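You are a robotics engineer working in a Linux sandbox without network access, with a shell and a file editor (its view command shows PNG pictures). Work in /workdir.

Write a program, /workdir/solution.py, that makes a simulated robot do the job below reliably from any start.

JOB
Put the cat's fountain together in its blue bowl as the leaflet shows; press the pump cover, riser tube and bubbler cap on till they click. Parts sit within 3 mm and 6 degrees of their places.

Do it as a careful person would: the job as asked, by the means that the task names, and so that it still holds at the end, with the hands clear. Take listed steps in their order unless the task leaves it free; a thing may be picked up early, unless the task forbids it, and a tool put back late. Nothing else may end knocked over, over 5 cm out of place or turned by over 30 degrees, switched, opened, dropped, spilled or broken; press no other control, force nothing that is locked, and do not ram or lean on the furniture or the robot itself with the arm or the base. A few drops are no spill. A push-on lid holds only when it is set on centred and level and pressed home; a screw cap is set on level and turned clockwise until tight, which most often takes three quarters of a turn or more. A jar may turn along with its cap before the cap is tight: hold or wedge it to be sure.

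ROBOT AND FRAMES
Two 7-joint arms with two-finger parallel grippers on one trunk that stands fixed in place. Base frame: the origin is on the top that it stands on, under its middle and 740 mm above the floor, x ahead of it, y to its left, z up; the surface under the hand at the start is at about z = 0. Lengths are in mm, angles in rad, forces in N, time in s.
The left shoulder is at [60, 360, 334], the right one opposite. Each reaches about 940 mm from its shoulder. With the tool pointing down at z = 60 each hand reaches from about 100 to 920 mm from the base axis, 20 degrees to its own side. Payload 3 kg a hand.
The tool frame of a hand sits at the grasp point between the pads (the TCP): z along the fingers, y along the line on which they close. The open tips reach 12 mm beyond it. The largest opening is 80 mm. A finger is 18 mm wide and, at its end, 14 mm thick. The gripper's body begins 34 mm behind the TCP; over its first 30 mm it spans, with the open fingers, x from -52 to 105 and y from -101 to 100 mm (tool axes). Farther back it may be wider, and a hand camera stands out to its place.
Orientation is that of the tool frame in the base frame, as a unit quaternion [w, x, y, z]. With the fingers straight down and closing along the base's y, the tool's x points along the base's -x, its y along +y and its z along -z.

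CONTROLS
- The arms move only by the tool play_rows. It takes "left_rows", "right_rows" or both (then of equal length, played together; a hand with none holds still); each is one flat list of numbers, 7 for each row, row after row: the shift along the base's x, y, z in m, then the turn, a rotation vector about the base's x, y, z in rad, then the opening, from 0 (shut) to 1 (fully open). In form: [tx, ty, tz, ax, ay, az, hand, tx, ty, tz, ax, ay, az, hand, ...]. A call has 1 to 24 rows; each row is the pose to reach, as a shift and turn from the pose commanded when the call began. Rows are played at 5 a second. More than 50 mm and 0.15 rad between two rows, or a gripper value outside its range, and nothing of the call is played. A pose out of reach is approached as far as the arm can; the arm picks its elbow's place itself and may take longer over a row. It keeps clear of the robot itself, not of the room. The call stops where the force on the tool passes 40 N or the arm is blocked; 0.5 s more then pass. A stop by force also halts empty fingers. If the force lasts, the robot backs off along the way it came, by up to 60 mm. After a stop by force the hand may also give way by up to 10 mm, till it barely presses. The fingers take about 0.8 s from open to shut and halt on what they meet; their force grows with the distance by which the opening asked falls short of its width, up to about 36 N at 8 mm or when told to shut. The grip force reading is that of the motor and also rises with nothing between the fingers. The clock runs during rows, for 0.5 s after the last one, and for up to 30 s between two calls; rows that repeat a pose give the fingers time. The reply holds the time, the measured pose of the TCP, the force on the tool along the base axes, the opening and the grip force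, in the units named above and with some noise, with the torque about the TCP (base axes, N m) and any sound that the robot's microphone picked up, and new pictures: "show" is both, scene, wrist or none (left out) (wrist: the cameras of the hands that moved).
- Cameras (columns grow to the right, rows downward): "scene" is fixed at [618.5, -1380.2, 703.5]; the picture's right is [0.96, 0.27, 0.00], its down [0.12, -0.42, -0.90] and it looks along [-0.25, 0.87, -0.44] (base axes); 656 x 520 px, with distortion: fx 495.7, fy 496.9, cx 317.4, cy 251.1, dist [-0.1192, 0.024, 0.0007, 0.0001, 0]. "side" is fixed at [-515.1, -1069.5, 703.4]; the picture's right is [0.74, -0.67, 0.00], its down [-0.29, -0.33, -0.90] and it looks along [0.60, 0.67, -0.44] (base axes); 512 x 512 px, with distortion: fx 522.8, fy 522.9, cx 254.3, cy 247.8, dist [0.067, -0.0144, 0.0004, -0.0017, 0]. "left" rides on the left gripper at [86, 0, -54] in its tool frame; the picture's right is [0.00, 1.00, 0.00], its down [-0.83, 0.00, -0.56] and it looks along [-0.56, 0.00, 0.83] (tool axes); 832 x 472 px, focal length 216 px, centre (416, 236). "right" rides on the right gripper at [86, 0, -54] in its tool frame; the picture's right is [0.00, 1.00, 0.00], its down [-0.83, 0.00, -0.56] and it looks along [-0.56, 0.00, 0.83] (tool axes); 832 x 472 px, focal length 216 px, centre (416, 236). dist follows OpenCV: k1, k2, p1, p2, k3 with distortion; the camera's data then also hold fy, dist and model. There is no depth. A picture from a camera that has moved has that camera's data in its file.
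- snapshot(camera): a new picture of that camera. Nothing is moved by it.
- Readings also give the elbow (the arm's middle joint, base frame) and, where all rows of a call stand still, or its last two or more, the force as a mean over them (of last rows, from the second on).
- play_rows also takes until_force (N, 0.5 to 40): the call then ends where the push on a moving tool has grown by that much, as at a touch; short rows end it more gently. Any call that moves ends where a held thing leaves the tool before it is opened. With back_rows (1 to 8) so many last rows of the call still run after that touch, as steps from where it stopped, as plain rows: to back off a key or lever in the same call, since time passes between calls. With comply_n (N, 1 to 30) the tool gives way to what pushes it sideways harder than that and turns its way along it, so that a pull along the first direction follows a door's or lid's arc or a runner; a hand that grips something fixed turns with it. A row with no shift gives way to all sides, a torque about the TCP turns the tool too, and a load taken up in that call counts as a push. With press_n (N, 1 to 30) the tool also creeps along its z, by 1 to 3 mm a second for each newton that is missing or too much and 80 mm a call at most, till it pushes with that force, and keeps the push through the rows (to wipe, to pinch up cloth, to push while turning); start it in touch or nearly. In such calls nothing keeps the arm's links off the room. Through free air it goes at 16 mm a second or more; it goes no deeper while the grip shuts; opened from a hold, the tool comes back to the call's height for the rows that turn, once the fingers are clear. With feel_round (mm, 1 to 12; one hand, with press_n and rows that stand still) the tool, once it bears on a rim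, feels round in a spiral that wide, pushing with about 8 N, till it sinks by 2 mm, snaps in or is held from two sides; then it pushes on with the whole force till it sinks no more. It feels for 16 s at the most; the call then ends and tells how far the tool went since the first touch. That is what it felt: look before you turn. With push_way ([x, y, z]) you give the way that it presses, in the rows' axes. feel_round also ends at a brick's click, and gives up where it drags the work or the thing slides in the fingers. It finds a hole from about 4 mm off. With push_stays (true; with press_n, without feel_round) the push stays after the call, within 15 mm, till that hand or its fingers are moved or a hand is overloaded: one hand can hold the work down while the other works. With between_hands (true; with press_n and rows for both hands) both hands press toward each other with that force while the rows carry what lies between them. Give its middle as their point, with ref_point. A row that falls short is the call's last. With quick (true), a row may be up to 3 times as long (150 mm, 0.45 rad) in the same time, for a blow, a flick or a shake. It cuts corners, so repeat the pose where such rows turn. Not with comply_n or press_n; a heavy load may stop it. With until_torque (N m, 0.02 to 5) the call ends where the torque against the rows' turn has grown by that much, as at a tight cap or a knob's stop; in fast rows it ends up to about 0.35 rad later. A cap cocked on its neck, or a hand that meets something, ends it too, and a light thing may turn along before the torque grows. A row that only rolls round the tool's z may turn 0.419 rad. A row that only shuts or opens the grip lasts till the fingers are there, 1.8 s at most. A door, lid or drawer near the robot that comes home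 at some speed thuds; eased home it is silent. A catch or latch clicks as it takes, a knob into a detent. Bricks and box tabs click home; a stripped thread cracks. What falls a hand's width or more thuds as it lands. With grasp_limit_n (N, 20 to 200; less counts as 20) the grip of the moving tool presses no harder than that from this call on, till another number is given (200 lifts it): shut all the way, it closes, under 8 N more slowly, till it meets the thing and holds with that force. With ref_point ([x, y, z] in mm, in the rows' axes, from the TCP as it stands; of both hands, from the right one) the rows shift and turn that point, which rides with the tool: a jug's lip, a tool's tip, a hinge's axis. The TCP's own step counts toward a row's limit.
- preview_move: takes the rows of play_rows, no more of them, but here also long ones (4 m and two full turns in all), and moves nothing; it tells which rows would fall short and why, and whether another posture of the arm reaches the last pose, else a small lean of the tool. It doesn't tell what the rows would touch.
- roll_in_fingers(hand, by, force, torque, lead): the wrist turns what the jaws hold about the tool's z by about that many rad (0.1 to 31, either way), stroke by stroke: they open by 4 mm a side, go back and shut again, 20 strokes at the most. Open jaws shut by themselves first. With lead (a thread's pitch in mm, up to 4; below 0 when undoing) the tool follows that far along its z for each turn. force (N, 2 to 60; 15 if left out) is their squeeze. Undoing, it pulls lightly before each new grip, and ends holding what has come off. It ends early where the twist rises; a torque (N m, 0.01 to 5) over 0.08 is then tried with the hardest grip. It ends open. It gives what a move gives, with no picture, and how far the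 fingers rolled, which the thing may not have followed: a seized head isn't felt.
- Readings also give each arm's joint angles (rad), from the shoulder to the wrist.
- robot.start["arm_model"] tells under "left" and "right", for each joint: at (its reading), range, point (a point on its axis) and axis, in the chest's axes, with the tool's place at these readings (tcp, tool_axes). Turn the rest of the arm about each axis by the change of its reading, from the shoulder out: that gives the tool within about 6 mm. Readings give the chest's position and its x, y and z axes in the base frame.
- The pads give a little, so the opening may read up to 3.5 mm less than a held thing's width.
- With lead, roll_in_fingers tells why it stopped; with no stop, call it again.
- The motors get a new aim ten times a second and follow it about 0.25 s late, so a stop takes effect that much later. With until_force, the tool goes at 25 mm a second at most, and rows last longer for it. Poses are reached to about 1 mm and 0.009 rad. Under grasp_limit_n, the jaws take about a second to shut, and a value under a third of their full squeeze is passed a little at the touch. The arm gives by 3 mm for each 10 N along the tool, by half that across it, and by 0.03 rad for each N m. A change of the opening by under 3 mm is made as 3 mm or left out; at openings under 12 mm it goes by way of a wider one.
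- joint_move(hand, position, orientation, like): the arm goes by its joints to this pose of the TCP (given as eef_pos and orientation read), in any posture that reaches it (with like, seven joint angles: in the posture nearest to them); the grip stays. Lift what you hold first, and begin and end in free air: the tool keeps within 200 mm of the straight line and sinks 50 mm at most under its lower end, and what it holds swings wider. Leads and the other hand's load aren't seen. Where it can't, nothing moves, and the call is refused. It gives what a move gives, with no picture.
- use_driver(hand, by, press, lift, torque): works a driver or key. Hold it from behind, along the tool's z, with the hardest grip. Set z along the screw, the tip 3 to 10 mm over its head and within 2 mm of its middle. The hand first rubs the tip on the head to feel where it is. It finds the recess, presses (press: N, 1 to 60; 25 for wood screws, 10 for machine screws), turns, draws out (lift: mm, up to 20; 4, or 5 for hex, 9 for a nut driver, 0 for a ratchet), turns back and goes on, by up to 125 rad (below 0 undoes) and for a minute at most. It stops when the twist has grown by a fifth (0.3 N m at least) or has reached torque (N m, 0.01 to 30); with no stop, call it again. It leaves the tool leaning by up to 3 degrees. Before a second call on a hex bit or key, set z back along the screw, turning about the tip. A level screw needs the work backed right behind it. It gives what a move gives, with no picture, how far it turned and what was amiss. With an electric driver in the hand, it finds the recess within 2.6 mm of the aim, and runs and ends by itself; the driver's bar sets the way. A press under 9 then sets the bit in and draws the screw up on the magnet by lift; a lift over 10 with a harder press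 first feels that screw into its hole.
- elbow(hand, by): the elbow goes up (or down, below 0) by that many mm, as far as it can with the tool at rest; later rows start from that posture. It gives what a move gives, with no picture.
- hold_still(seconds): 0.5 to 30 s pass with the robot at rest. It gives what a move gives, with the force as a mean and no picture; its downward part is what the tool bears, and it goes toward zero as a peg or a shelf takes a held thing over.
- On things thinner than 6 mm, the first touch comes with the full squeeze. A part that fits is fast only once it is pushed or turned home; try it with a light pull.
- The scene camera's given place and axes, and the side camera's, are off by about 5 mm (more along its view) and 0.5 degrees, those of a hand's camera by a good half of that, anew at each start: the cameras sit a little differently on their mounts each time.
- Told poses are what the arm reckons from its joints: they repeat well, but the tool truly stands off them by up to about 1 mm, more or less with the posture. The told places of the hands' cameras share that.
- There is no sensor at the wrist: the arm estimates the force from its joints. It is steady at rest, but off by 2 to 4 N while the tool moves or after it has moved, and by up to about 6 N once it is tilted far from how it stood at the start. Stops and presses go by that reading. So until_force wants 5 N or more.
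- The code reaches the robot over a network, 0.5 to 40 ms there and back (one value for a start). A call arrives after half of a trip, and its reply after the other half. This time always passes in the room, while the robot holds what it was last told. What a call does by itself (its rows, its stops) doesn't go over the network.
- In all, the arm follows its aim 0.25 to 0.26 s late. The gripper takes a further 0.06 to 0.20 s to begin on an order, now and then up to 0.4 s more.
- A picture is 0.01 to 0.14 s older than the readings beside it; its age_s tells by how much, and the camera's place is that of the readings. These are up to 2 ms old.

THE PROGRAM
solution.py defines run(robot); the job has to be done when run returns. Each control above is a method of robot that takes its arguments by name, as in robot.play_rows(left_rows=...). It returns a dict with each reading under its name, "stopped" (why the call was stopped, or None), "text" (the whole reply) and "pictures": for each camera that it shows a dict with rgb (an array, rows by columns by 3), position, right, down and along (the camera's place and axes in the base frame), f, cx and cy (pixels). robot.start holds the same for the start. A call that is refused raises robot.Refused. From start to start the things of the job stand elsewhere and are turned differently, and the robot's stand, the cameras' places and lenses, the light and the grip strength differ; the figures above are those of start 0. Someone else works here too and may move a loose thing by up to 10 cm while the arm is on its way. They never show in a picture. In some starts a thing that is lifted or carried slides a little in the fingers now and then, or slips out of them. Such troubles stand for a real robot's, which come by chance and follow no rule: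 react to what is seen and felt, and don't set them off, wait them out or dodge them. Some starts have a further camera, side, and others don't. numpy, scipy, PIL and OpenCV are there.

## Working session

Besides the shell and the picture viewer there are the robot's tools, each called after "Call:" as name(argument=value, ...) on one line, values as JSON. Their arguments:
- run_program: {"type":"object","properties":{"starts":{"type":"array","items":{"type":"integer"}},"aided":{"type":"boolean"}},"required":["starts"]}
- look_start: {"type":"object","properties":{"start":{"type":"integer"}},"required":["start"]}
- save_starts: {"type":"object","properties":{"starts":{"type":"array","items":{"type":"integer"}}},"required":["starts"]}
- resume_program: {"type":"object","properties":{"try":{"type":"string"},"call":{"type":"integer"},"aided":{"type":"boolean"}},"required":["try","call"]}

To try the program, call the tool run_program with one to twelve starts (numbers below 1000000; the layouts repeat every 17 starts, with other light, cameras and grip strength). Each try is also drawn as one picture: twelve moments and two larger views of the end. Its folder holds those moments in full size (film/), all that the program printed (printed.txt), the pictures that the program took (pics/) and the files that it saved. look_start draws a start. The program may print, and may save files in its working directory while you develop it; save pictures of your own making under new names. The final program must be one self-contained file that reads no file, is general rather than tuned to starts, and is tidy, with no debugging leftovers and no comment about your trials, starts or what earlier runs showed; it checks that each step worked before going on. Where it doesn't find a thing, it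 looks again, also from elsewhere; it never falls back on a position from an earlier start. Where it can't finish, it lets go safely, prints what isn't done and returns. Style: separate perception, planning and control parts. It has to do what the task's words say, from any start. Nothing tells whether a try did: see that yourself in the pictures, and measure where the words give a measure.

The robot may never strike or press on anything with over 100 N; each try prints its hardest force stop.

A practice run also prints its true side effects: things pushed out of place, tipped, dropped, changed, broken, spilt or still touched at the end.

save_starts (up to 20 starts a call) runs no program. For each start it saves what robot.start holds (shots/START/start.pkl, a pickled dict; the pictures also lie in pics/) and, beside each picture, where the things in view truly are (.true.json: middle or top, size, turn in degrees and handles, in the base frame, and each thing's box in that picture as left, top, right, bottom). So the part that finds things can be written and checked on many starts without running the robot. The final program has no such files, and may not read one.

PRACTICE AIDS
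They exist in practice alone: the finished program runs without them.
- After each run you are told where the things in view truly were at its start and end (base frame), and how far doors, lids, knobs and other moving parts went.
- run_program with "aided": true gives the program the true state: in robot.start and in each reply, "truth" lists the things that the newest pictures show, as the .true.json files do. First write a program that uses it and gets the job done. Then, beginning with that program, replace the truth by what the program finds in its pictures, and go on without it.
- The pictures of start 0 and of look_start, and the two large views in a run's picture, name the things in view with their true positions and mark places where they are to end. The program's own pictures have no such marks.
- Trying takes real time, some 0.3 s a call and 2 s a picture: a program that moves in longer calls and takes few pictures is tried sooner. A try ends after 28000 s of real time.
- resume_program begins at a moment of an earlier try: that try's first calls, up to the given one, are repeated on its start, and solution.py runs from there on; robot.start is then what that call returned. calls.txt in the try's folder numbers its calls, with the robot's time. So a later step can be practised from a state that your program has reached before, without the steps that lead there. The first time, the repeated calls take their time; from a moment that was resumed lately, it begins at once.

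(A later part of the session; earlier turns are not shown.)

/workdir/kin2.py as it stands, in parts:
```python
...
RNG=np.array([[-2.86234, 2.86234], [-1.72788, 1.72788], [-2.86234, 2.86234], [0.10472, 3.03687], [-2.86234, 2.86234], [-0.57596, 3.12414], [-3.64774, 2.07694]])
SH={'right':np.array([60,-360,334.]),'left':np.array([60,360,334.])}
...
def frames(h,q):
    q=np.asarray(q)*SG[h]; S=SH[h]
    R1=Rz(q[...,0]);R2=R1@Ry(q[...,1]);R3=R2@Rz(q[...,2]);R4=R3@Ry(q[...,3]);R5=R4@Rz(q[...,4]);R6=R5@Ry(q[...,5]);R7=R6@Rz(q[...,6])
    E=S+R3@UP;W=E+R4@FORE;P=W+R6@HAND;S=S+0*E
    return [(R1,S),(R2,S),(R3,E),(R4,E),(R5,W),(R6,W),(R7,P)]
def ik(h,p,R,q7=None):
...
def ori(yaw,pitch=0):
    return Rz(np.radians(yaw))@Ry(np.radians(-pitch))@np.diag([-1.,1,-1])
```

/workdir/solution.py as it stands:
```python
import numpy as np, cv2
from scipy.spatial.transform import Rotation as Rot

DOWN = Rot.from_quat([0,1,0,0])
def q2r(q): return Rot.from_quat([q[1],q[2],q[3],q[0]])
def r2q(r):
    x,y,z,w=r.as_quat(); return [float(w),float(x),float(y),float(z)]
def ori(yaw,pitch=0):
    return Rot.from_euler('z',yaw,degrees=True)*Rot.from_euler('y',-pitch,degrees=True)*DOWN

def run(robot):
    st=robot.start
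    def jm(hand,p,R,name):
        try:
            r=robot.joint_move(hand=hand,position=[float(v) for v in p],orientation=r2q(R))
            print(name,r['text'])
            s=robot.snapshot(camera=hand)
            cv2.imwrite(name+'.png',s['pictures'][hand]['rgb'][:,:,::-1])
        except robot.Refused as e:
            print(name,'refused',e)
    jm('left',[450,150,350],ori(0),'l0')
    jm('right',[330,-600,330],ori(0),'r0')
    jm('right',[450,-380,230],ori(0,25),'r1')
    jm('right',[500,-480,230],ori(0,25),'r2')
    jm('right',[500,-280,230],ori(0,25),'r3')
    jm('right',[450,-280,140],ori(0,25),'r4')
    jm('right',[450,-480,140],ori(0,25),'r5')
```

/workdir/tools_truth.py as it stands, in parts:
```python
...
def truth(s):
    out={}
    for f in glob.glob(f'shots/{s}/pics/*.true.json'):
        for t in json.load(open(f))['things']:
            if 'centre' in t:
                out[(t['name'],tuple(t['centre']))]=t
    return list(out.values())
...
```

```bash
cd /workdir; mkdir -p dev; cat > dev/explib.py <<'E'
import numpy as np, cv2, pickle, time
from scipy.spatial.transform import Rotation as Rot
np.set_printoptions(precision=2,suppress=True,linewidth=170)
E
sed -e '1d' kin2.py >> dev/explib.py
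cat >> dev/explib.py <<'E'
def q2R(q): return Rot.from_quat([q[1],q[2],q[3],q[0]]).as_matrix()
def R2q(R):
    x,y,z,w=Rot.from_matrix(R).as_quat(); return [float(w),float(x),float(y),float(z)]
SPH={0:[(0,0,-160,58),(0,-10,-110,58),(0,-45,-60,56),(0,-72,0,60)],
     1:[(0,72,0,60),(0,45,60,56),(0,10,110,58),(0,0,170,58)],
     2:[(-82,0,-100,56),(-55,30,-50,56),(0,55,0,58)],
     3:[(0,-55,0,58),(-55,-30,55,56),(-82,0,100,56)],
     4:[(0,0,-230,57),(0,30,-190,46),(0,75,-130,36),(0,85,-70,38),(0,80,0,52),(0,35,0,52)],
     5:[(0,-5,0,52),(-45,0,0,52),(-88,0,-30,50),(-88,0,20,48)],
     6:[(0,0,-125,48)]+[(0,y,-68,35) for y in(-68,-34,0,34,68)]+[(50,0,-85,22),(88,0,-58,22)]+[(0,y,z,11) for y in(-47,47) for z in(1,-20)]}
LINK=np.array([k for k in SPH for _ in SPH[k]]);RAD=np.array([s[3] for k in SPH for s in SPH[k]],float)
def balls(h,q):
    F=frames(h,q)
    return np.concatenate([np.einsum('...ij,kj->...ki',F[k][0],np.array(SPH[k],float)[:,:3])+F[k][1][...,None,:] for k in SPH],-2)
def cyl_d(B,c):
    c=np.array(c,float)
    dr=np.hypot(B[...,None,0]-c[:,0],B[...,None,1]-c[:,1])-c[:,2];dz=B[...,None,2]-c[:,3]
    return (np.hypot(np.maximum(dr,0),np.maximum(dz,0))+np.minimum(np.maximum(dr,dz),0)).min(-1)
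def clear(h,Q,cyls,other=None):
    B=balls(h,Q);m=LINK>=2
    S=SH[h]
    base=[(S[0],S[1],72,70),(S[0],S[1],60,145),(S[0]-60,S[1],95,80),(-60,0,50,900)]
    d=np.minimum((cyl_d(B[:,m],list(cyls)+base)-RAD[m]).min(1),(B[:,m,2]-RAD[m]).min(1))
    lf=np.maximum(-(B[:,m,0]-505)*.87+B[:,m,2]*.5,B[:,m,2]-270)-RAD[m]
    d=np.minimum(d,lf.min(1))
    a=LINK>=5;b=LINK<=1
    d=np.minimum(d,(np.linalg.norm(B[:,a,None]-B[:,None,b],axis=-1)-RAD[a][:,None]-RAD[b]).min((1,2)))
    if other is not None:
        d=np.minimum(d,(np.linalg.norm(B[:,m,None]-other[None,None],axis=-1)-RAD[m][:,None]-RAD).min((1,2))-20)
    return d
def line(a,b): 
    n=int(np.abs(a-b).max()/0.04)+2
    return a+np.linspace(0,1,n)[:,None]*(b-a)
class Bot:
    def __init__(s,robot):
        s.r=robot;s.st=robot.start;s.cyls=[];s.log=[];s.rng=np.random.default_rng(0);s.cmd={}
        for h in SH: s.cmd[h]=(s.p(h),s.R(h))
        s.grip={'left':1.,'right':1.}
        s.truth={}
        s.upd(robot.start)
    def upd(s,st):
        s.st=st
        for t in st.get('truth',[]):
            if 'size' in t:
                n=t['name']
                if n=='charcoal cartridge':
                    k=[m for m in('c1','c2') if m in s.truth and np.linalg.norm(np.subtract(s.truth[m]['centre'],t['centre']))<20]
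                    n=k[0] if k else ('c1' if 'c1' not in s.truth else 'c2')
                s.truth[n]=t
        return st
    def obst(s,skip=()):
        return [(t['centre'][0],t['centre'][1],t['size'][0]/2,t['foot_top_z'][1]) for n,t in s.truth.items() if n!='fountain leaflet' and n not in skip]
    def q(s,h): return np.array(s.st[h+'_joint angles'])
    def p(s,h): return np.array(s.st[h+'_eef_pos'])
    def R(s,h): return q2R(s.st[h+'_orientation'])
    def oth(s,h):
        o='left' if h=='right' else 'right'
        return balls(o,s.q(o))
    def best(s,h,poses,skip=(),near=10.):
        Q=np.vstack([ik(h,np.array(p,float),R) for p,R in poses])
        if not len(Q): return None
        c=clear(h,Q,s.obst(skip),s.oth(h));m=np.minimum(Q-RNG[:,0],RNG[:,1]-Q).min(1)
        sc=np.minimum(c,25)+np.minimum(m,.25)*100-near*np.abs(Q-s.q(h)).max(1)/3-10*np.abs(Q[:,1])-100*(c<0)
        i=sc.argmax();print('best',Q[i],'clear',c[i].round(),'margin',m[i].round(2))
        return Q[i]
    def go(s,h,q1):
        q0=s.q(h);ob=s.obst();o=s.oth(h)
        c0,c1=clear(h,np.array([q0,q1]),ob,o)
        def ok(a,b):
            L=line(a,b)
            need=np.minimum(40,np.minimum(c0-2+60*np.abs(L-q0).max(1),c1-2+60*np.abs(L-q1).max(1)))
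            return (clear(h,L,ob,o)>=need).all()
        path=None
        if ok(q0,q1): path=[q1]
        else:
            best=1e9
            for k in range(1500):
                t=s.rng.random();v=np.clip(q0+t*(q1-q0)+s.rng.normal(size=7)*(0.15+k/2000),RNG[:,0]+.05,RNG[:,1]-.05)
                L=np.linalg.norm(v-q0)+np.linalg.norm(v-q1)
                if L<best and clear(h,v[None],ob,o)[0]>40 and ok(q0,v) and ok(v,q1): best=L;path=[v,q1]
                if path and k>200: break
        if path is None: print('no path');return False
        for v in path:
            a=s.q(h);n=int(np.abs(v-a).max()/1.0)+1
            for i in range(1,n+1):
                w=a+(v-a)*i/n;R,p=frames(h,w)[-1]
                try: s.upd(s.r.joint_move(hand=h,position=p.tolist(),orientation=R2q(R),like=w.tolist()))
                except s.r.Refused as e: print('refused',w,e);return False
                s.cmd[h]=(p,R)
                if np.abs(s.q(h)-w).max()>.03 or s.st['stopped']: print('jm off',w,s.q(h),s.st['stopped'])
        return True
    def rows(s,h,p=None,R=None,grip=None,step=25,hold=0):
        p0,R0=s.cmd[h]
        p=p0 if p is None else np.array(p,float);R=R0 if R is None else R
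        g=s.grip[h] if grip is None else grip
        rv=Rot.from_matrix(R@R0.T).as_rotvec()
        n=int(max(np.linalg.norm(p-p0)/step,np.linalg.norm(rv)/.12))+1
        rows=[]
        for i in list(range(1,n+1))+[n]*hold: rows+=list((p-p0)/1000*i/n)+list(rv*i/n)+[g]
        return [float(v) for v in rows],p,R,g
    def lin(s,h,p=None,R=None,grip=None,step=25,hold=0,**kw):
        rows,p,R,g=s.rows(h,p,R,grip,step,hold)
        s.upd(s.r.play_rows(**{h+'_rows':rows},**kw))
        s.grip[h]=g
        s.cmd[h]=(s.p(h),s.R(h)) if s.st['stopped'] or 'press_n' in kw else (p,R)
        extra=[l for l in s.st['text'].split('\n') if not l.startswith(('left_','right_','chest','time','truth'))]
        print('lin',p,'->',s.p(h),'q',s.q(h),'F',s.st[h+'_force'],'w',s.st[h+'_grip_width'],s.st[h+'_gripper_force'],s.st['stopped'],extra)
    def snap(s,h,name):
        st=s.upd(s.r.snapshot(camera=h));pic=st['pictures'][h]
        cv2.imwrite(name+'.png',pic['rgb'][:,:,::-1])
        pickle.dump({**{k:v for k,v in st.items() if k!='pictures'},'cam':{k:v for k,v in pic.items() if k!='rgb'},'hand':h},open(name+'.pkl','wb'))
        return pic
    def at(s,n): return np.array(s.truth[n]['centre'][:2]+[0.])
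E
cat > dev/e1.py <<'E'
def run(robot):
    b=Bot(robot)
    print([k for k in robot.start], list(b.truth))
    def view(h,n,yaws,z,name,pitch=0,back=0):
        q=b.best(h,[(b.at(n)+[0,0,z]+ori(y)[:,0]*back,ori(y,pitch)) for y in yaws])
        if q is not None and b.go(h,q): b.snap(h,name)
    view('left','spout cup',[0],55,'cup0')
    view('left','spout cup',[0],80,'cup1',-25,-45)
    view('left','pump cover',[90,120,60],55,'cover0')
    view('left','pump motor',[0,-20,20],55,'motor0')
    view('left','pump motor',[-90,-70],70,'motor1',0,-50)
    view('left','drinking disc',[0],55,'disc0')
    view('left','fountain bowl',[0,20,-20],75,'bowl0')
    view('left','fountain bowl',[0,20,-20],95,'bowl1',-15,-50)
    b.go('left',b.best('left',[([450,150,250],ori(0))]))
    view('right','filter holder',[0],55,'holder0')
    view('right','filter holder',[0],95,'holder1',-15,-50)
    view('right','bubbler cap',[0],40,'cap0')
    view('right','riser tube',range(0,360,30),95,'riser0')
    view('right','impeller',range(0,360,30),60,'imp0',0)
    view('right','foam sleeve',range(0,360,30),70,'foam0')
E
cat dev/explib.py dev/e1.py > solution.py
```

```text
(no output)
```

Call:
run_program(starts=[0], aided=true)

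```text
start 0: the program crashed; ended at 2 s after 2 calls; force stops 0; side effects: none; picture: runs/003_start0/film.png
truly, at the start (base frame, mm): fountain bowl middle [295.0, -346.0, 30.0], turned -91.0 degrees; pump motor middle [240.0, -209.0, 11.0], turned -78.0 degrees; impeller middle [137.0, -472.0, 18.0], turned -126.0 degrees; foam sleeve middle [225.0, -563.0, 13.0], turned -90.0 degrees; filter holder middle [375.0, -560.0, 11.0], turned -65.0 degrees; charcoal cartridge middle [109.0, -635.0, 8.0], turned -129.0 degrees; charcoal cartridge middle [209.0, -671.0, 8.0], turned -80.0 degrees; drinking disc middle [393.0, -149.0, 11.0], turned -91.0 degrees; spout cup middle [235.0, -74.0, 14.0], turned -115.0 degrees; pump cover middle [119.0, -163.0, 15.0], turned -65.0 degrees; riser tube middle [167.0, -575.0, 35.0], turned -64.0 degrees; bubbler cap middle [191.0, -785.0, 8.0], turned -108.0 degrees; fountain leaflet middle [605.0, -379.0, 133.0], turned -90.0 degrees; white clothespin middle [235.0, 15.0, 8.0], turned 14.0 degrees; yellow t-shirt middle [416.0, 261.0, 2.0], its own corners (two of the hem, then the upper outer ends) [[166.0, 398.0, 2.0], [207.0, 67.0, 2.0], [561.0, 24.0, 3.0], [499.0, 525.0, 3.0]], the middle of its top edge [617.0, 285.0, 2.0], 100% lying open
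truly, at the end (base frame, mm): fountain bowl middle [295.0, -346.0, 30.0], turned -91.0 degrees; pump motor middle [240.0, -209.0, 11.0], turned -78.0 degrees; impeller middle [137.0, -472.0, 18.0], turned -126.0 degrees; foam sleeve middle [225.0, -563.0, 13.0], turned -90.0 degrees; filter holder middle [375.0, -560.0, 11.0], turned -65.0 degrees; charcoal cartridge middle [109.0, -635.0, 8.0], turned -129.0 degrees; charcoal cartridge middle [209.0, -671.0, 8.0], turned -80.0 degrees; drinking disc middle [393.0, -149.0, 11.0], turned -91.0 degrees; spout cup middle [235.0, -74.0, 14.0], turned -115.0 degrees; pump cover middle [119.0, -163.0, 15.0], turned -65.0 degrees; riser tube middle [167.0, -575.0, 35.0], turned -64.0 degrees; bubbler cap middle [191.0, -785.0, 8.0], turned -108.0 degrees; white clothespin middle [235.0, 15.0, 8.0], turned 14.0 degrees; yellow t-shirt middle [416.0, 261.0, 2.0], its own corners (two of the hem, then the upper outer ends) [[166.0, 398.0, 2.0], [207.0, 67.0, 2.0], [561.0, 24.0, 3.0], [499.0, 525.0, 3.0]], the middle of its top edge [617.0, 285.0, 2.0], 100% lying open; impeller stand middle [137.0, -472.0, 6.0], turned -126.0 degrees
['stopped', 'text', 'time', 'left_eef_pos', 'left_orientation', 'left_force', 'left_wrist_torque', 'left_grip_width', 'left_gripper_force', 'left_joint angles', 'left_elbow', 'right_eef_pos', 'right_orientation', 'right_force', 'right_wrist_torque', 'right_grip_width', 'right_gripper_force', 'right_joint angles', 'right_elbow', 'chest position', 'chest axes', 'truth', 'pictures', 'arm_model'] ['fountain bowl', 'pump motor', 'impeller', 'foam sleeve', 'filter holder', 'c1', 'c2', 'drinking disc', 'spout cup', 'pump cover', 'riser tube', 'bubbler cap', 'fountain leaflet', 'white clothespin']
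best [ 1.19  0.35 -0.    2.49  0.    0.31  1.19] clear 22.0 margin 0.55
Traceback (most recent call last):
  File "solution.py", line 163, in run
    view('left','spout cup',[0],80,'cup1',-25,-45)
    ~~~~^^^^^^^^^^^^^^^^^^^^^^^^^^^^^^^^^^^^^^^^^^
  File "solution.py", line 160, in view
    q=b.best(h,[(b.at(n)+[0,0,z]+ori(y)[:,0]*back,ori(y,pitch)) for y in yaws])
  File "solution.py", line 104, in best
    c=clear(h,Q,s.obst(skip),s.oth(h));m=np.minimum(Q-RNG[:,0],RNG[:,1]-Q).min(1)
                             ~~~~~^^^
  File "solution.py", line 100, in oth
    return balls(o,s.q(o))
                   ~~~^^^
  File "solution.py", line 95, in q
    def q(s,h): return np.array(s.st[h+'_joint angles'])
                                ~~~~^^^^^^^^^^^^^^^^^^^
KeyError: 'right_joint angles'
```

```bash
cd /workdir; sed -i 's/^        s.st=st$/        s.st={**s.st,**st};st=s.st/' dev/explib.py; cat dev/explib.py dev/e1.py > solution.py
```

```text
(no output)
```

Call:
run_program(starts=[0], aided=true)

```text
start 0: the program ran to its end; ended at 52 s after 43 calls; force stops 0; side effects: none; picture: runs/004_start0/film.png
truly, at the start (base frame, mm): fountain bowl middle [295.0, -346.0, 30.0], turned -91.0 degrees; pump motor middle [240.0, -209.0, 11.0], turned -78.0 degrees; impeller middle [137.0, -472.0, 18.0], turned -126.0 degrees; foam sleeve middle [225.0, -563.0, 13.0], turned -90.0 degrees; filter holder middle [375.0, -560.0, 11.0], turned -65.0 degrees; charcoal cartridge middle [109.0, -635.0, 8.0], turned -129.0 degrees; charcoal cartridge middle [209.0, -671.0, 8.0], turned -80.0 degrees; drinking disc middle [393.0, -149.0, 11.0], turned -91.0 degrees; spout cup middle [235.0, -74.0, 14.0], turned -115.0 degrees; pump cover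 middle [119.0, -163.0, 15.0], turned -65.0 degrees; riser tube middle [167.0, -575.0, 35.0], turned -64.0 degrees; bubbler cap middle [191.0, -785.0, 8.0], turned -108.0 degrees; fountain leaflet middle [605.0, -379.0, 133.0], turned -90.0 degrees; white clothespin middle [235.0, 15.0, 8.0], turned 14.0 degrees; yellow t-shirt middle [416.0, 261.0, 2.0], its own corners (two of the hem, then the upper outer ends) [[166.0, 398.0, 2.0], [207.0, 67.0, 2.0], [561.0, 24.0, 3.0], [499.0, 525.0, 3.0]], the middle of its top edge [617.0, 285.0, 2.0], 100% lying open
truly, at the end (base frame, mm): fountain bowl middle [295.0, -346.0, 30.0], turned -91.0 degrees; pump motor middle [240.0, -209.0, 11.0], turned -78.0 degrees; impeller middle [137.0, -472.0, 18.0], turned -126.0 degrees; foam sleeve middle [225.0, -563.0, 13.0], turned -90.0 degrees; filter holder middle [375.0, -560.0, 11.0], turned -65.0 degrees; charcoal cartridge middle [109.0, -635.0, 8.0], turned -129.0 degrees; charcoal cartridge middle [209.0, -671.0, 8.0], turned -80.0 degrees; drinking disc middle [393.0, -149.0, 11.0], turned -91.0 degrees; spout cup middle [235.0, -74.0, 14.0], turned -115.0 degrees; pump cover middle [119.0, -163.0, 15.0], turned -65.0 degrees; riser tube middle [167.0, -575.0, 35.0], turned -64.0 degrees; bubbler cap middle [191.0, -785.0, 8.0], turned -108.0 degrees; impeller stand middle [137.0, -472.0, 6.0], turned -126.0 degrees; yellow t-shirt middle [416.0, 261.0, 2.0], its own corners (two of the hem, then the upper outer ends) [[166.0, 398.0, 2.0], [207.0, 67.0, 2.0], [561.0, 24.0, 3.0], [499.0, 525.0, 3.0]], the middle of its top edge [617.0, 285.0, 2.0], 100% lying open; white clothespin middle [235.0, 15.0, 8.0], turned 14.0 degrees; fountain leaflet middle [605.0, -379.0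, 133.0], turned -90.0 degrees
 0.5   0.41  2.27 -0.45  0.45 -2.41] clear 29.0 margin 0.77
jm off [ 0.74  0.4   0.27  2.17  0.17  0.61 -0.23] [ 0.7   0.41  0.3   2.17  0.15  0.61 -0.22] None
jm off [ 0.76  0.4   0.25  2.08 -0.02  0.45 -1.16] [ 0.73  0.4   0.28  2.08 -0.04  0.45 -1.15] None
jm off [ 0.77  0.39  0.24  1.99 -0.21  0.29 -2.09] [ 0.73  0.4   0.28  1.98 -0.26  0.29 -2.05] None
jm off [ 1.    0.5   0.41  2.27 -0.45  0.45 -2.41] [ 1.03  0.49  0.38  2.27 -0.43  0.44 -2.43] None
best [ 1.61  0.62 -0.34  2.01  0.37  0.56  0.67] clear 14.0 margin 1.02
jm off [ 1.15  0.07  0.3   2.57 -0.27  0.25 -2.09] [ 1.09  0.07  0.36  2.57 -0.28  0.25 -2.08] None
jm off [ 1.26  0.26  0.13  2.38 -0.07  0.35 -1.16] [ 1.22  0.26  0.17  2.38 -0.09  0.36 -1.15] None
jm off [ 1.61  0.62 -0.34  2.01  0.37  0.56  0.67] [ 1.58  0.62 -0.31  2.01  0.34  0.56  0.69] None
best [ 1.1   0.67  0.17  1.82 -0.17  0.66  0.15] clear 6.0 margin 1.05
jm off [ 1.46  0.41 -0.21  2.17  0.09  0.7   0.28] [ 1.43  0.41 -0.17  2.17  0.07  0.69  0.3 ] None
best [ 1.33  0.65 -0.33  1.97  0.36  0.59  0.75] clear 21.0 margin 1.07
jm off [ 1.34  0.42 -0.26  1.83 -0.07  0.83  0.36] [ 1.31  0.42 -0.22  1.83 -0.09  0.83  0.38] None
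best [ 1.25  0.94 -0.01  1.3   0.01  0.9   0.9 ] clear 3.0 margin 0.79
refused [ 1.25  0.94 -0.01  1.3   0.01  0.9   0.9 ] it found no way there; nothing moved
best [ 1.18  0.93 -0.07  1.27  0.38  1.01  1.27] clear 23.0 margin 0.8
jm off [ 1.18  0.93 -0.07  1.27  0.38  1.01  1.27] [ 1.21  0.93 -0.11  1.27  0.42  1.01  1.25] None
best [ 0.5  -0.2  -0.    2.52 -0.    0.82  0.49] clear 161.0 margin 0.51
best [-0.56  0.2  -0.    2.79  0.01  0.16 -0.57] clear 21.0 margin 0.25
best [-0.35  0.19 -0.12  2.51 -0.15  0.68 -0.34] clear 61.0 margin 0.53
jm off [-0.35  0.04 -0.19  2.69 -0.01  0.44 -0.56] [-0.39  0.04 -0.15  2.69 -0.01  0.44 -0.56] None
best [-1.25  0.36 -0.02  2.55  0.02  0.23 -1.29] clear 28.0 margin 0.49
best [-1.97  0.2   1.01  2.71  2.65 -0.36  1.07] clear 34.0 margin 0.21
jm off [-1.47  0.14  0.43  2.49  0.98  0.07 -0.29] [-1.41  0.14  0.37  2.49  1.01  0.07 -0.31] None
jm off [-1.7  -0.07  0.88  2.44  1.94 -0.1   0.7 ] [-1.63 -0.07  0.81  2.43  1.95 -0.12  0.68] None
jm off [-1.97  0.2   1.01  2.71  2.65 -0.36  1.07] [-2.01  0.21  1.06  2.72  2.61 -0.37  1.12] None
best [-1.13  0.08  0.36  2.99  2.81 -0.08  0.61] clear 30.0 margin 0.04
refused [-1.13  0.08  0.36  2.99  2.81 -0.08  0.61] it found no way there; nothing moved
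best [-1.41  0.29  0.69  2.65  2.54 -0.32  0.35] clear 25.0 margin 0.25
```

```bash
cd /workdir; cat > dev/vis.py <<'E'
import numpy as np, cv2, pickle
def load(run,name):
    d=pickle.load(open(f'{run}/{name}.pkl','rb')); c=d['cam']; c['rgb']=cv2.imread(f'{run}/{name}.png')[:,:,::-1].copy(); return d,c
def proj(c,P):
    v=np.asarray(P,float)-c['position']; z=v@c['along']
    return np.stack([c['cx']+c['f']*(v@c['right'])/z,c['cy']+c['f']*(v@c['down'])/z],-1)
def recam(c,target,span,n=500):
    """virtual upright camera aimed at the target"""
    a=np.asarray(target,float)-c['position'];D=np.linalg.norm(a);a/=D
    r=np.cross(a,[0,0,1.]);r/=np.linalg.norm(r);d=np.cross(a,r)
    f=n*D/span;u,v=np.meshgrid(np.arange(n)-n/2,np.arange(n)-n/2)
    P=c['position']+a*f+u[...,None]*r+v[...,None]*d
    m=proj(c,P).astype(np.float32)
    return dict(position=c['position'],right=r,down=d,along=a,f=f,cx=n/2,cy=n/2,rgb=cv2.remap(c['rgb'],m[...,0]-.5,m[...,1]-.5,cv2.INTER_CUBIC))
def grid(ims,k,out='pics/a.png'):
    ims=list(ims)
    while len(ims)%k: ims.append(np.zeros_like(ims[0]))
    cv2.imwrite(out,np.vstack([np.hstack(ims[i:i+k]) for i in range(0,len(ims),k)])[:,:,::-1])
E
python3 -c "
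from dev.vis import *
R='runs/004_start0'
L=[('cup0',[235,-74,14],80),('cup1',[235,-74,14],80),('cover0',[119,-163,15],60),('motor0',[240,-209,11],60),('motor1',[240,-209,11],60),('disc0',[393,-149,11],80),('bowl1',[295,-346,20],240),('holder0',[375,-560,10],160),('holder1',[375,-560,10],210),('cap0',[191,-785,8],50),('riser0',[167,-575,35],90),('foam0',[225,-563,13],90)]
ims=[]
for n,t,s in L:
    d,c=load(R,n); v=recam(c,t,s,450); ims.append(np.uint8(255*(v['rgb']/255)**(.6 if n[:4] in('moto','foam') else 1)))
grid(ims,4)
"
```

```text
(no output)
```

View /workdir/pics/a.png

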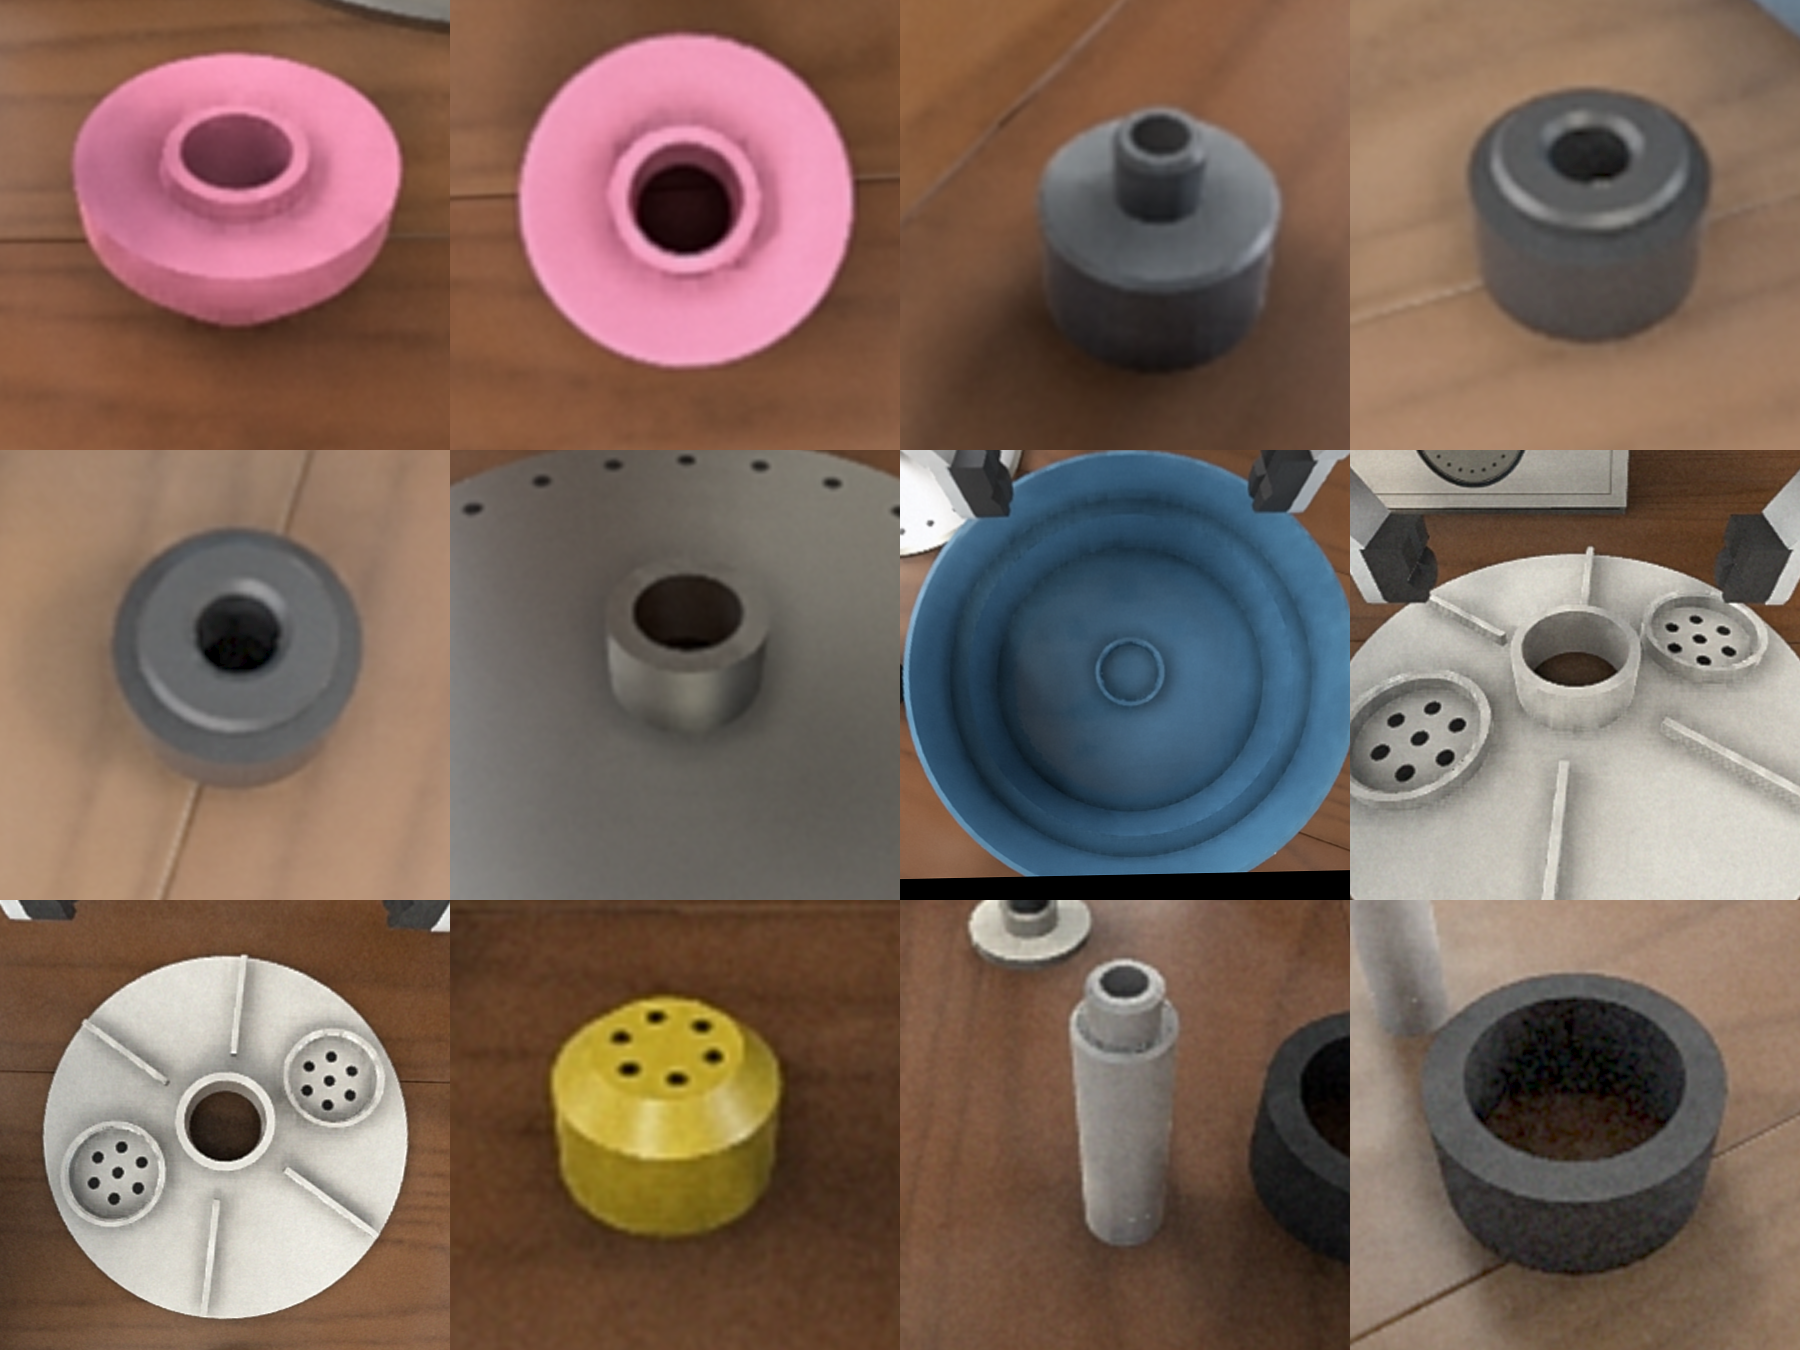

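```bash
cd /workdir; cat > dev/e2.py <<'E'
def run(robot):
    b=Bot(robot);h='right'
    b.go('left',b.best('left',[([450,150,250],ori(0))]))
    def pv(p,R=None,step=10):
        p0,R0=b.cmd[h];p=np.array(p,float)
        rows,_,_,_=b.rows(h,p,R,step=max(step,np.linalg.norm(p-p0)/22))
        t=time.time();r=robot.preview_move(right_rows=rows)
        print('PV',p0,'->',p,len(rows)//7,{k:v for k,v in r.items() if k not in('pictures','truth')},round(time.time()-t,2))
    for yaw in (180,0):
        q=b.best(h,[([290,-360,130],ori(yaw))])
        if not b.go(h,q): continue
        b.snap(h,f'y{yaw}')
        pv([150,-360,130]);pv([290,-360,300]);pv([290,-360,20]);pv([500,-360,130])
        b.lin(h,[250,-360,130]); b.lin(h,[230,-360,130]); 
        pv([150,-360,130]);pv([230,-360,20]);
        b.lin(h,[230,-360,100]); 
        pv([150,-360,100]);
        b.lin(h,[290,-360,130]); b.lin(h,[350,-360,130]); b.lin(h,[400,-360,130]); b.lin(h,[290,-360,130])
    print(b.st['text'])
E
cat dev/explib.py dev/e2.py > solution.py
```

```text
(no output)
```

Call:
run_program(starts=[0], aided=true)

```text
start 0: the program ran to its end; ended at 30 s after 38 calls; force stops 0; side effects: none; picture: runs/005_start0/film.png
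truly, at the start (base frame, mm): fountain bowl middle [295.0, -346.0, 30.0], turned -91.0 degrees; pump motor middle [240.0, -209.0, 11.0], turned -78.0 degrees; impeller middle [137.0, -472.0, 18.0], turned -126.0 degrees; foam sleeve middle [225.0, -563.0, 13.0], turned -90.0 degrees; filter holder middle [375.0, -560.0, 11.0], turned -65.0 degrees; charcoal cartridge middle [109.0, -635.0, 8.0], turned -129.0 degrees; charcoal cartridge middle [209.0, -671.0, 8.0], turned -80.0 degrees; drinking disc middle [393.0, -149.0, 11.0], turned -91.0 degrees; spout cup middle [235.0, -74.0, 14.0], turned -115.0 degrees; pump cover middle [119.0, -163.0, 15.0], turned -65.0 degrees; riser tube middle [167.0, -575.0, 35.0], turned -64.0 degrees; bubbler cap middle [191.0, -785.0, 8.0], turned -108.0 degrees; fountain leaflet middle [605.0, -379.0, 133.0], turned -90.0 degrees; white clothespin middle [235.0, 15.0, 8.0], turned 14.0 degrees; yellow t-shirt middle [416.0, 261.0, 2.0], its own corners (two of the hem, then the upper outer ends) [[166.0, 398.0, 2.0], [207.0, 67.0, 2.0], [561.0, 24.0, 3.0], [499.0, 525.0, 3.0]], the middle of its top edge [617.0, 285.0, 2.0], 100% lying open
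truly, at the end (base frame, mm): fountain bowl middle [295.0, -346.0, 30.0], turned -91.0 degrees; pump motor middle [240.0, -209.0, 11.0], turned -78.0 degrees; impeller middle [137.0, -472.0, 18.0], turned -126.0 degrees; foam sleeve middle [225.0, -563.0, 13.0], turned -90.0 degrees; filter holder middle [375.0, -560.0, 11.0], turned -65.0 degrees; charcoal cartridge middle [109.0, -635.0, 8.0], turned -129.0 degrees; charcoal cartridge middle [209.0, -671.0, 8.0], turned -80.0 degrees; drinking disc middle [393.0, -149.0, 11.0], turned -91.0 degrees; spout cup middle [235.0, -74.0, 14.0], turned -115.0 degrees; pump cover middle [119.0, -163.0, 15.0], turned -65.0 degrees; riser tube middle [167.0, -575.0, 35.0], turned -64.0 degrees; bubbler cap middle [191.0, -785.0, 8.0], turned -108.0 degrees; impeller stand middle [137.0, -472.0, 6.0], turned -126.0 degrees; yellow t-shirt middle [416.0, 261.0, 2.0], its own corners (two of the hem, then the upper outer ends) [[166.0, 398.0, 2.0], [207.0, 67.0, 2.0], [561.0, 24.0, 3.0], [499.0, 525.0, 3.0]], the middle of its top edge [617.0, 285.0, 2.0], 100% lying open; fountain leaflet middle [605.0, -379.0, 133.0], turned -90.0 degrees; white clothespin middle [235.0, 15.0, 8.0], turned 14.0 degrees
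3  115.4] q [-1.81  0.2   2.    2.88  2.64 -0.39 -2.47] F [-0.5, -0.3, -0.2] w 80.1 0.0 None ["right hand out of reach, approached as far as the arm can: row 2 (row 2: the arm would meet the robot's body; short by 15.0 mm and 0.0 rad)", "right joints allow a turn about the tool's z of: [1.047, 0.0]"]
PV [ 230. -360.  100.] -> [ 150. -360.  100.] 9 {'stopped': None, 'text': "right hand would fall short: row 1, 2, 3, 4, 5, 6, 7, 8, 9 (row 1: the arm would meet the robot's body; short by 9.0 mm and 0.0 rad; no clear posture reaches the last pose from here)", 'right hand would fall short': "row 1, 2, 3, 4, 5, 6, 7, 8, 9 (row 1: the arm would meet the robot's body; short by 9.0 mm and 0.0 rad; no clear posture reaches the last pose from here)"} 0.11
lin [ 290. -360.  130.] -> [ 308.3 -360.1  145.3] q [-1.54  0.28  1.72  2.69  2.59 -0.56 -2.48] F [-0.8, 2.8, -0.8] w 80.1 0.1 None ["right joints allow a turn about the tool's z of: [4.712, -1.222]"]
lin [ 350. -360.  130.] -> [ 368.9 -360.3  145. ] q [-0.85  0.21  0.95  2.47  2.81 -0.57 -2.77] F [0.0, 3.4, 1.7] w 80.1 0.0 None ["right joints allow a turn about the tool's z of: [4.887, -0.873]"]
lin [ 400. -360.  130.] -> [ 385.4 -359.6  145.6] q [-0.69  0.22  0.77  2.42  2.86 -0.57 -2.83] F [-0.5, 1.9, -0.9] w 80.1 0.1 None ['right hand out of reach, approached as far as the arm can: row 2 (row 2: joint 5, 6 at its end (1 is at the shoulder); short by 16.0 mm and 0.017 rad)', "right joints allow a turn about the tool's z of: [4.887, -0.873]"]
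lin [ 290. -360.  130.] -> [ 275.9 -360.1  146. ] q [-1.98  0.24  2.14  2.79  2.71 -0.5  -2.59] F [0.4, 1.3, -0.5] w 80.1 0.2 None ["right joints allow a turn about the tool's z of: [4.712, -1.396]"]
time: 30.2
left_eef_pos: [449.8, 150.2, 249.8]
left_orientation: [0.002, 0.001, 1.0, 0.001]
left_force: [0.5, -0.9, -1.7]
left_wrist_torque: [0.14, 0.02, -0.14]
left_grip_width: 80.1
left_gripper_force: 0.1
left_joint angles: [0.485, -0.199, 0.009, 2.525, -0.002, 0.813, 0.494]
left_elbow: [75.9, 351.2, 659.9]
right_eef_pos: [275.9, -360.1, 146.0]
right_orientation: [0.01, 0.001, 1.0, 0.002]
right_force: [0.4, 1.3, -0.5]
right_wrist_torque: [0.1, 0.04, -0.03]
right_grip_width: 80.1
right_gripper_force: 0.2
right_joint angles: [-1.983, 0.236, 2.14, 2.794, 2.714, -0.496, -2.592]
right_elbow: [110.8, -416.0, 652.0]
right joints allow a turn about the tool's z of: [4.712, -1.396]
chest position: [-0.0, 0.0, 333.9]
chest axes: [[1.0, -0.0001, 0.0], [0.0001, 1.0, 0.0], [0.0, 0.0, 1.0]]
```

```bash
cd /workdir; cut -c1-700 runs/005_start0/printed.txt | grep -v '^jm off' | head -60
```

```text
best [ 0.5  -0.2  -0.    2.52 -0.    0.82  0.49] clear 161.0 margin 0.51
best [-1.57  0.17  1.7   2.73  2.75 -0.46  0.49] clear 51.0 margin 0.12
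PV [ 290. -360.  130.] -> [ 150. -360.  130.] 14 {'stopped': None, 'text': "right hand would fall short: row 6, 8, 10, 11, 12, 13, 14 (row 6: the arm would meet the robot's body; short by 10.0 mm and 0.0 rad; no clear posture reaches the last pose from here)", 'right hand would fall short': "row 6, 8, 10, 11, 12, 13, 14 (row 6: the arm would meet the robot's body; short by 10.0 mm and 0.0 rad; no clear posture reaches the last pose from here)"} 0.13
PV [ 290. -360.  130.] -> [ 290. -360.  300.] 18 {'stopped': None, 'text': 'right hand would fall short: row 5, 6, 7, 8, 9, 10, 11, 12, 13, 14, 15, 16, 17, 18 (row 5: joint 5, 6 at its end (1 is at the shoulder); short by 10.0 mm and 0.0 rad; another posture of the arm reaches the last pose)', 'right hand would fall short': 'row 5, 6, 7, 8, 9, 10, 11, 12, 13, 14, 15, 16, 17, 18 (row 5: joint 5, 6 at its end (1 is at the shoulder); short by 10.0 mm and 0.0 rad; another posture of the arm reaches the last pose)'} 0.1
PV [ 290. -360.  130.] -> [ 290. -360.   20.] 12 {'stopped': None, 'text': 'every row is in reach', 'every row is in reach': ''} 0.05
PV [ 290. -360.  130.] -> [ 500. -360.  130.] 22 {'stopped': None, 'text': 'right hand would fall short: row 14, 15, 16, 17, 18, 19, 20, 21, 22 (row 14: joint 5, 6 at its end (1 is at the shoulder); short by 11.0 mm and 0.0 rad; another posture of the arm reaches the last pose)', 'right hand would fall short': 'row 14, 15, 16, 17, 18, 19, 20, 21, 22 (row 14: joint 5, 6 at its end (1 is at the shoulder); short by 11.0 mm and 0.0 rad; another posture of the arm reaches the last pose)'} 0.1
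lin [ 250. -360.  130.] -> [ 249.5 -360.   129.8] q [-1.92  0.27  2.12  2.89  2.6  -0.46  0.72] F [1.2, 1.2, 0.7] w 80.1 0.0 None ["right joints allow a turn about the tool's z of: [1.571, -0.175]"]
lin [ 230. -360.  130.] -> [ 230.3 -360.   129.9] q [-2.18  0.26  2.37  2.93  2.71 -0.43  0.61] F [1.8, 1.3, 1.0] w 80.1 0.0 None ["right joints allow a turn about the tool's z of: [1.571, 0.0]"]
PV [ 230. -360.  130.] -> [ 150. -360.  130.] 9 {'stopped': None, 'text': "right hand would fall short: row 4, 5, 6, 7, 8, 9 (row 4: the arm would meet the robot's body; short by 7.0 mm and 0.0 rad; no clear posture reaches the last pose from here)", 'right hand would fall short': "row 4, 5, 6, 7, 8, 9 (row 4: the arm would meet the robot's body; short by 7.0 mm and 0.0 rad; no clear posture reaches the last pose from here)"} 0.1
PV [ 230. -360.  130.] -> [ 230. -360.   20.] 12 {'stopped': None, 'text': "right hand would fall short: row 2, 3, 4, 5, 6, 7, 8, 9, 10, 11, 12 (row 2: the arm would meet the robot's body; short by 7.0 mm and 0.0 rad; another posture of the arm reaches the last pose)", 'right hand would fall short': "row 2, 3, 4, 5, 6, 7, 8, 9, 10, 11, 12 (row 2: the arm would meet the robot's body; short by 7.0 mm and 0.0 rad; another posture of the arm reaches the last pose)"} 0.12
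lin [ 230. -360.  100.] -> [ 229.9 -360.2  122.8] q [-2.15  0.22  2.33  2.93  2.72 -0.4   0.59] F [0.9, 1.2, 0.7] w 80.1 0.2 None ["right hand out of reach, approached as far as the arm can: row 1 (row 1: the arm would meet the robot's body; short by 8.0 mm and 0.0 rad)", "right joints allow a turn about the tool's z of: [1.396, 0.0]"]
PV [ 230. -360.  100.] -> [ 150. -360.  100.] 9 {'stopped': None, 'text': "right hand would fall short: row 4, 5, 6, 7, 8, 9 (row 4: the arm would meet the robot's body; short by 9.0 mm and 0.0 rad; no clear posture reaches the last pose from here)", 'right hand would fall short': "row 4, 5, 6, 7, 8, 9 (row 4: the arm would meet the robot's body; short by 9.0 mm and 0.0 rad; no clear posture reaches the last pose from here)"} 0.09
lin [ 290. -360.  130.] -> [ 289.9 -360.6  152.3] q [-1.84  0.23  1.99  2.73  2.72 -0.54  0.52] F [0.5, 2.5, -0.2] w 80.1 0.1 None ["right joints allow a turn about the tool's z of: [1.571, -4.363]"]
lin [ 350. -360.  130.] -> [ 350.2 -360.2  153.3] q [-1.1   0.17  1.2   2.52  2.84 -0.57  0.35] F [0.0, 1.5, -0.1] w 80.1 0.1 None ["right joints allow a turn about the tool's z of: [1.745, -4.014]"]
lin [ 400. -360.  130.] -> [ 367.5 -360.4  152.6] q [-0.92  0.18  1.01  2.48  2.85 -0.57  0.32] F [-1.9, 0.8, -0.2] w 80.1 0.0 None ['right hand out of reach, approached as far as the arm can: row 2 (row 2: joint 5, 6 at its end (1 is at the shoulder); short by 16.0 mm and 0.017 rad)', "right joints allow a turn about the tool's z of: [1.745, -4.014]"]
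lin [ 290. -360.  130.] -> [ 256.6 -359.9  153. ] q [-2.08  0.33  2.29  2.87  2.62 -0.54  0.69] F [1.6, 0.7, -1.0] w 80.1 0.0 None ["right joints allow a turn about the tool's z of: [1.571, -4.363]"]
best [-1.56  0.18  1.7   2.74  2.74 -0.46 -2.64] clear 51.0 margin 0.11
PV [ 290. -360.  130.] -> [ 150. -360.  130.] 14 {'stopped': None, 'text': "right hand would fall short: row 5, 6, 7, 8, 9, 10, 11, 12, 13, 14 (row 5: the arm would meet the robot's body; short by 9.0 mm and 0.0 rad; no clear posture reaches the last pose from here)", 'right hand would fall short': "row 5, 6, 7, 8, 9, 10, 11, 12, 13, 14 (row 5: the arm would meet the robot's body; short by 9.0 mm and 0.0 rad; no clear posture reaches the last pose from here)"} 0.14
PV [ 290. -360.  130.] -> [ 290. -360.  300.] 17 {'stopped': None, 'text': 'right hand would fall short: row 5, 6, 7, 8, 9, 10, 11, 12, 13, 14, 15, 16, 17 (row 5: joint 5, 6 at its end (1 is at the shoulder); short by 12.0 mm and 0.0 rad; another posture of the arm reaches the last pose)', 'right hand would fall short': 'row 5, 6, 7, 8, 9, 10, 11, 12, 13, 14, 15, 16, 17 (row 5: joint 5, 6 at its end (1 is at the shoulder); short by 12.0 mm and 0.0 rad; another posture of the arm reaches the last pose)'} 0.1
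PV [ 290. -360.  130.] -> [ 290. -360.   20.] 12 {'stopped': None, 'text': 'every row is in reach', 'every row is in reach': ''} 0.06
PV [ 290. -360.  130.] -> [ 500. -360.  130.] 22 {'stopped': None, 'text': 'right hand would fall short: row 14, 15, 16, 17, 18, 19, 20, 21, 22 (row 14: joint 5, 6 at its end (1 is at the shoulder); short by 11.0 mm and 0.0 rad; another posture of the arm reaches the last pose)', 'right hand would fall short': 'row 14, 15, 16, 17, 18, 19, 20, 21, 22 (row 14: joint 5, 6 at its end (1 is at the shoulder); short by 11.0 mm and 0.0 rad; another posture of the arm reaches the last pose)'} 0.1
lin [ 250. -360.  130.] -> [ 250.5 -359.8  130.7] q [-1.88  0.29  2.1   2.89  2.56 -0.47 -2.36] F [3.8, 2.1, 1.3] w 80.1 0.2 None ["right joints allow a turn about the tool's z of: [4.712, 0.0]"]
lin [ 230. -360.  130.] -> [ 248.6 -360.6  130.2] q [-1.89  0.3   2.11  2.9   2.55 -0.47 -2.35] F [2.7, 1.0, 1.8] w 80.1 0.0 None ["right hand out of reach, approached as far as the arm can: row 1 (row 1: the arm would meet the robot's body; short by 19.0 mm and 0.0 rad)", "right joints allow a turn about the tool's z of: [4.712, 0.0]"]
PV [ 230. -360.  130.] -> [ 150. -360.  130.] 9 {'stopped': None, 'text': "right hand would fall short: row 1, 2, 3, 4, 5, 6, 7, 8, 9 (row 1: the arm would meet the robot's body; short by 8.0 mm and 0.0 rad; no clear posture reaches the last pose from here)", 'right hand would fall short': "row 1, 2, 3, 4, 5, 6, 7, 8, 9 (row 1: the arm would meet the robot's body; short by 8.0 mm and 0.0 rad; no clear posture reaches the last pose from here)"} 0.11
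PV [ 230. -360.  130.] -> [ 230. -360.   20.] 12 {'stopped': None, 'text': "right hand would fall short: row 3, 4, 5, 6, 7, 8, 9, 10, 11, 12 (row 3: the arm would meet the robot's body; short by 9.0 mm and 0.0 rad; no clear posture reaches the last pose from here; it does with the tool turned by [-0.367, 0.367, 0.0] rad about the base axes)", 'right hand would fall short': "row 3, 4, 5, 6, 7, 8, 9, 10, 11, 12 (row 3: the arm would meet the robot's body; short by 9.0 mm and 0.0 rad; no clear posture reaches the last pose from here; it does with the tool turned by [-0.367, 0.367, 0.0] rad about the base axes)"} 0.12
lin [ 230. -360.  100.] -> [ 248.5 -360.3  115.4] q [-1.81  0.2   2.    2.88  2.64 -0.39 -2.47] F [-0.5, -0.3, -0.2] w 80.1 0.0 None ["right hand out of reach, approached as far as the arm can: row 2 (row 2: the arm would meet the robot's body; short by 15.0 mm and 0.0 rad)", "right joints allow a turn about the tool's z of: [1.047, 0.0]"]
PV [ 230. -360.  100.] -> [ 150. -360.  100.] 9 {'stopped': None, 'text': "right hand would fall short: row 1, 2, 3, 4, 5, 6, 7, 8, 9 (row 1: the arm would meet the robot's body; short by 9.0 mm and 0.0 rad; no clear posture reaches the last pose from here)", 'right hand would fall short': "row 1, 2, 3, 4, 5, 6, 7, 8, 9 (row 1: the arm would meet the robot's body; short by 9.0 mm and 0.0 rad; no clear posture reaches the last pose from here)"} 0.11
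lin [ 290. -360.  130.] -> [ 308.3 -360.1  145.3] q [-1.54  0.28  1.72  2.69  2.59 -0.56 -2.48] F [-0.8, 2.8, -0.8] w 80.1 0.1 None ["right joints allow a turn about the tool's z of: [4.712, -1.222]"]
lin [ 350. -360.  130.] -> [ 368.9 -360.3  145. ] q [-0.85  0.21  0.95  2.47  2.81 -0.57 -2.77] F [0.0, 3.4, 1.7] w 80.1 0.0 None ["right joints allow a turn about the tool's z of: [4.887, -0.873]"]
lin [ 400. -360.  130.] -> [ 385.4 -359.6  145.6] q [-0.69  0.22  0.77  2.42  2.86 -0.57 -2.83] F [-0.5, 1.9, -0.9] w 80.1 0.1 None ['right hand out of reach, approached as far as the arm can: row 2 (row 2: joint 5, 6 at its end (1 is at the shoulder); short by 16.0 mm and 0.017 rad)', "right joints allow a turn about the tool's z of: [4.887, -0.873]"]
lin [ 290. -360.  130.] -> [ 275.9 -360.1  146. ] q [-1.98  0.24  2.14  2.79  2.71 -0.5  -2.59] F [0.4, 1.3, -0.5] w 80.1 0.2 None ["right joints allow a turn about the tool's z of: [4.712, -1.396]"]
time: 30.2
left_eef_pos: [449.8, 150.2, 249.8]
left_orientation: [0.002, 0.001, 1.0, 0.001]
left_force: [0.5, -0.9, -1.7]
left_wrist_torque: [0.14, 0.02, -0.14]
left_grip_width: 80.1
left_gripper_force: 0.1
left_joint angles: [0.485, -0.199, 0.009, 2.525, -0.002, 0.813, 0.494]
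left_elbow: [75.9, 351.2, 659.9]
right_eef_pos: [275.9, -360.1, 146.0]
right_orientation: [0.01, 0.001, 1.0, 0.002]
right_force: [0.4, 1.3, -0.5]
right_wrist_torque: [0.1, 0.04, -0.03]
right_grip_width: 80.1
right_gripper_force: 0.2
right_joint angles: [-1.983, 0.236, 2.14, 2.794, 2.714, -0.496, -2.592]
right_elbow: [110.8, -416.0, 652.0]
right joints allow a turn about the tool's z of: [4.712, -1.396]
chest position: [-0.0, 0.0, 333.9]
chest axes: [[1.0, -0.0001, 0.0], [0.0001, 1.0, 0.0], [0.0, 0.0, 1.0]]
```

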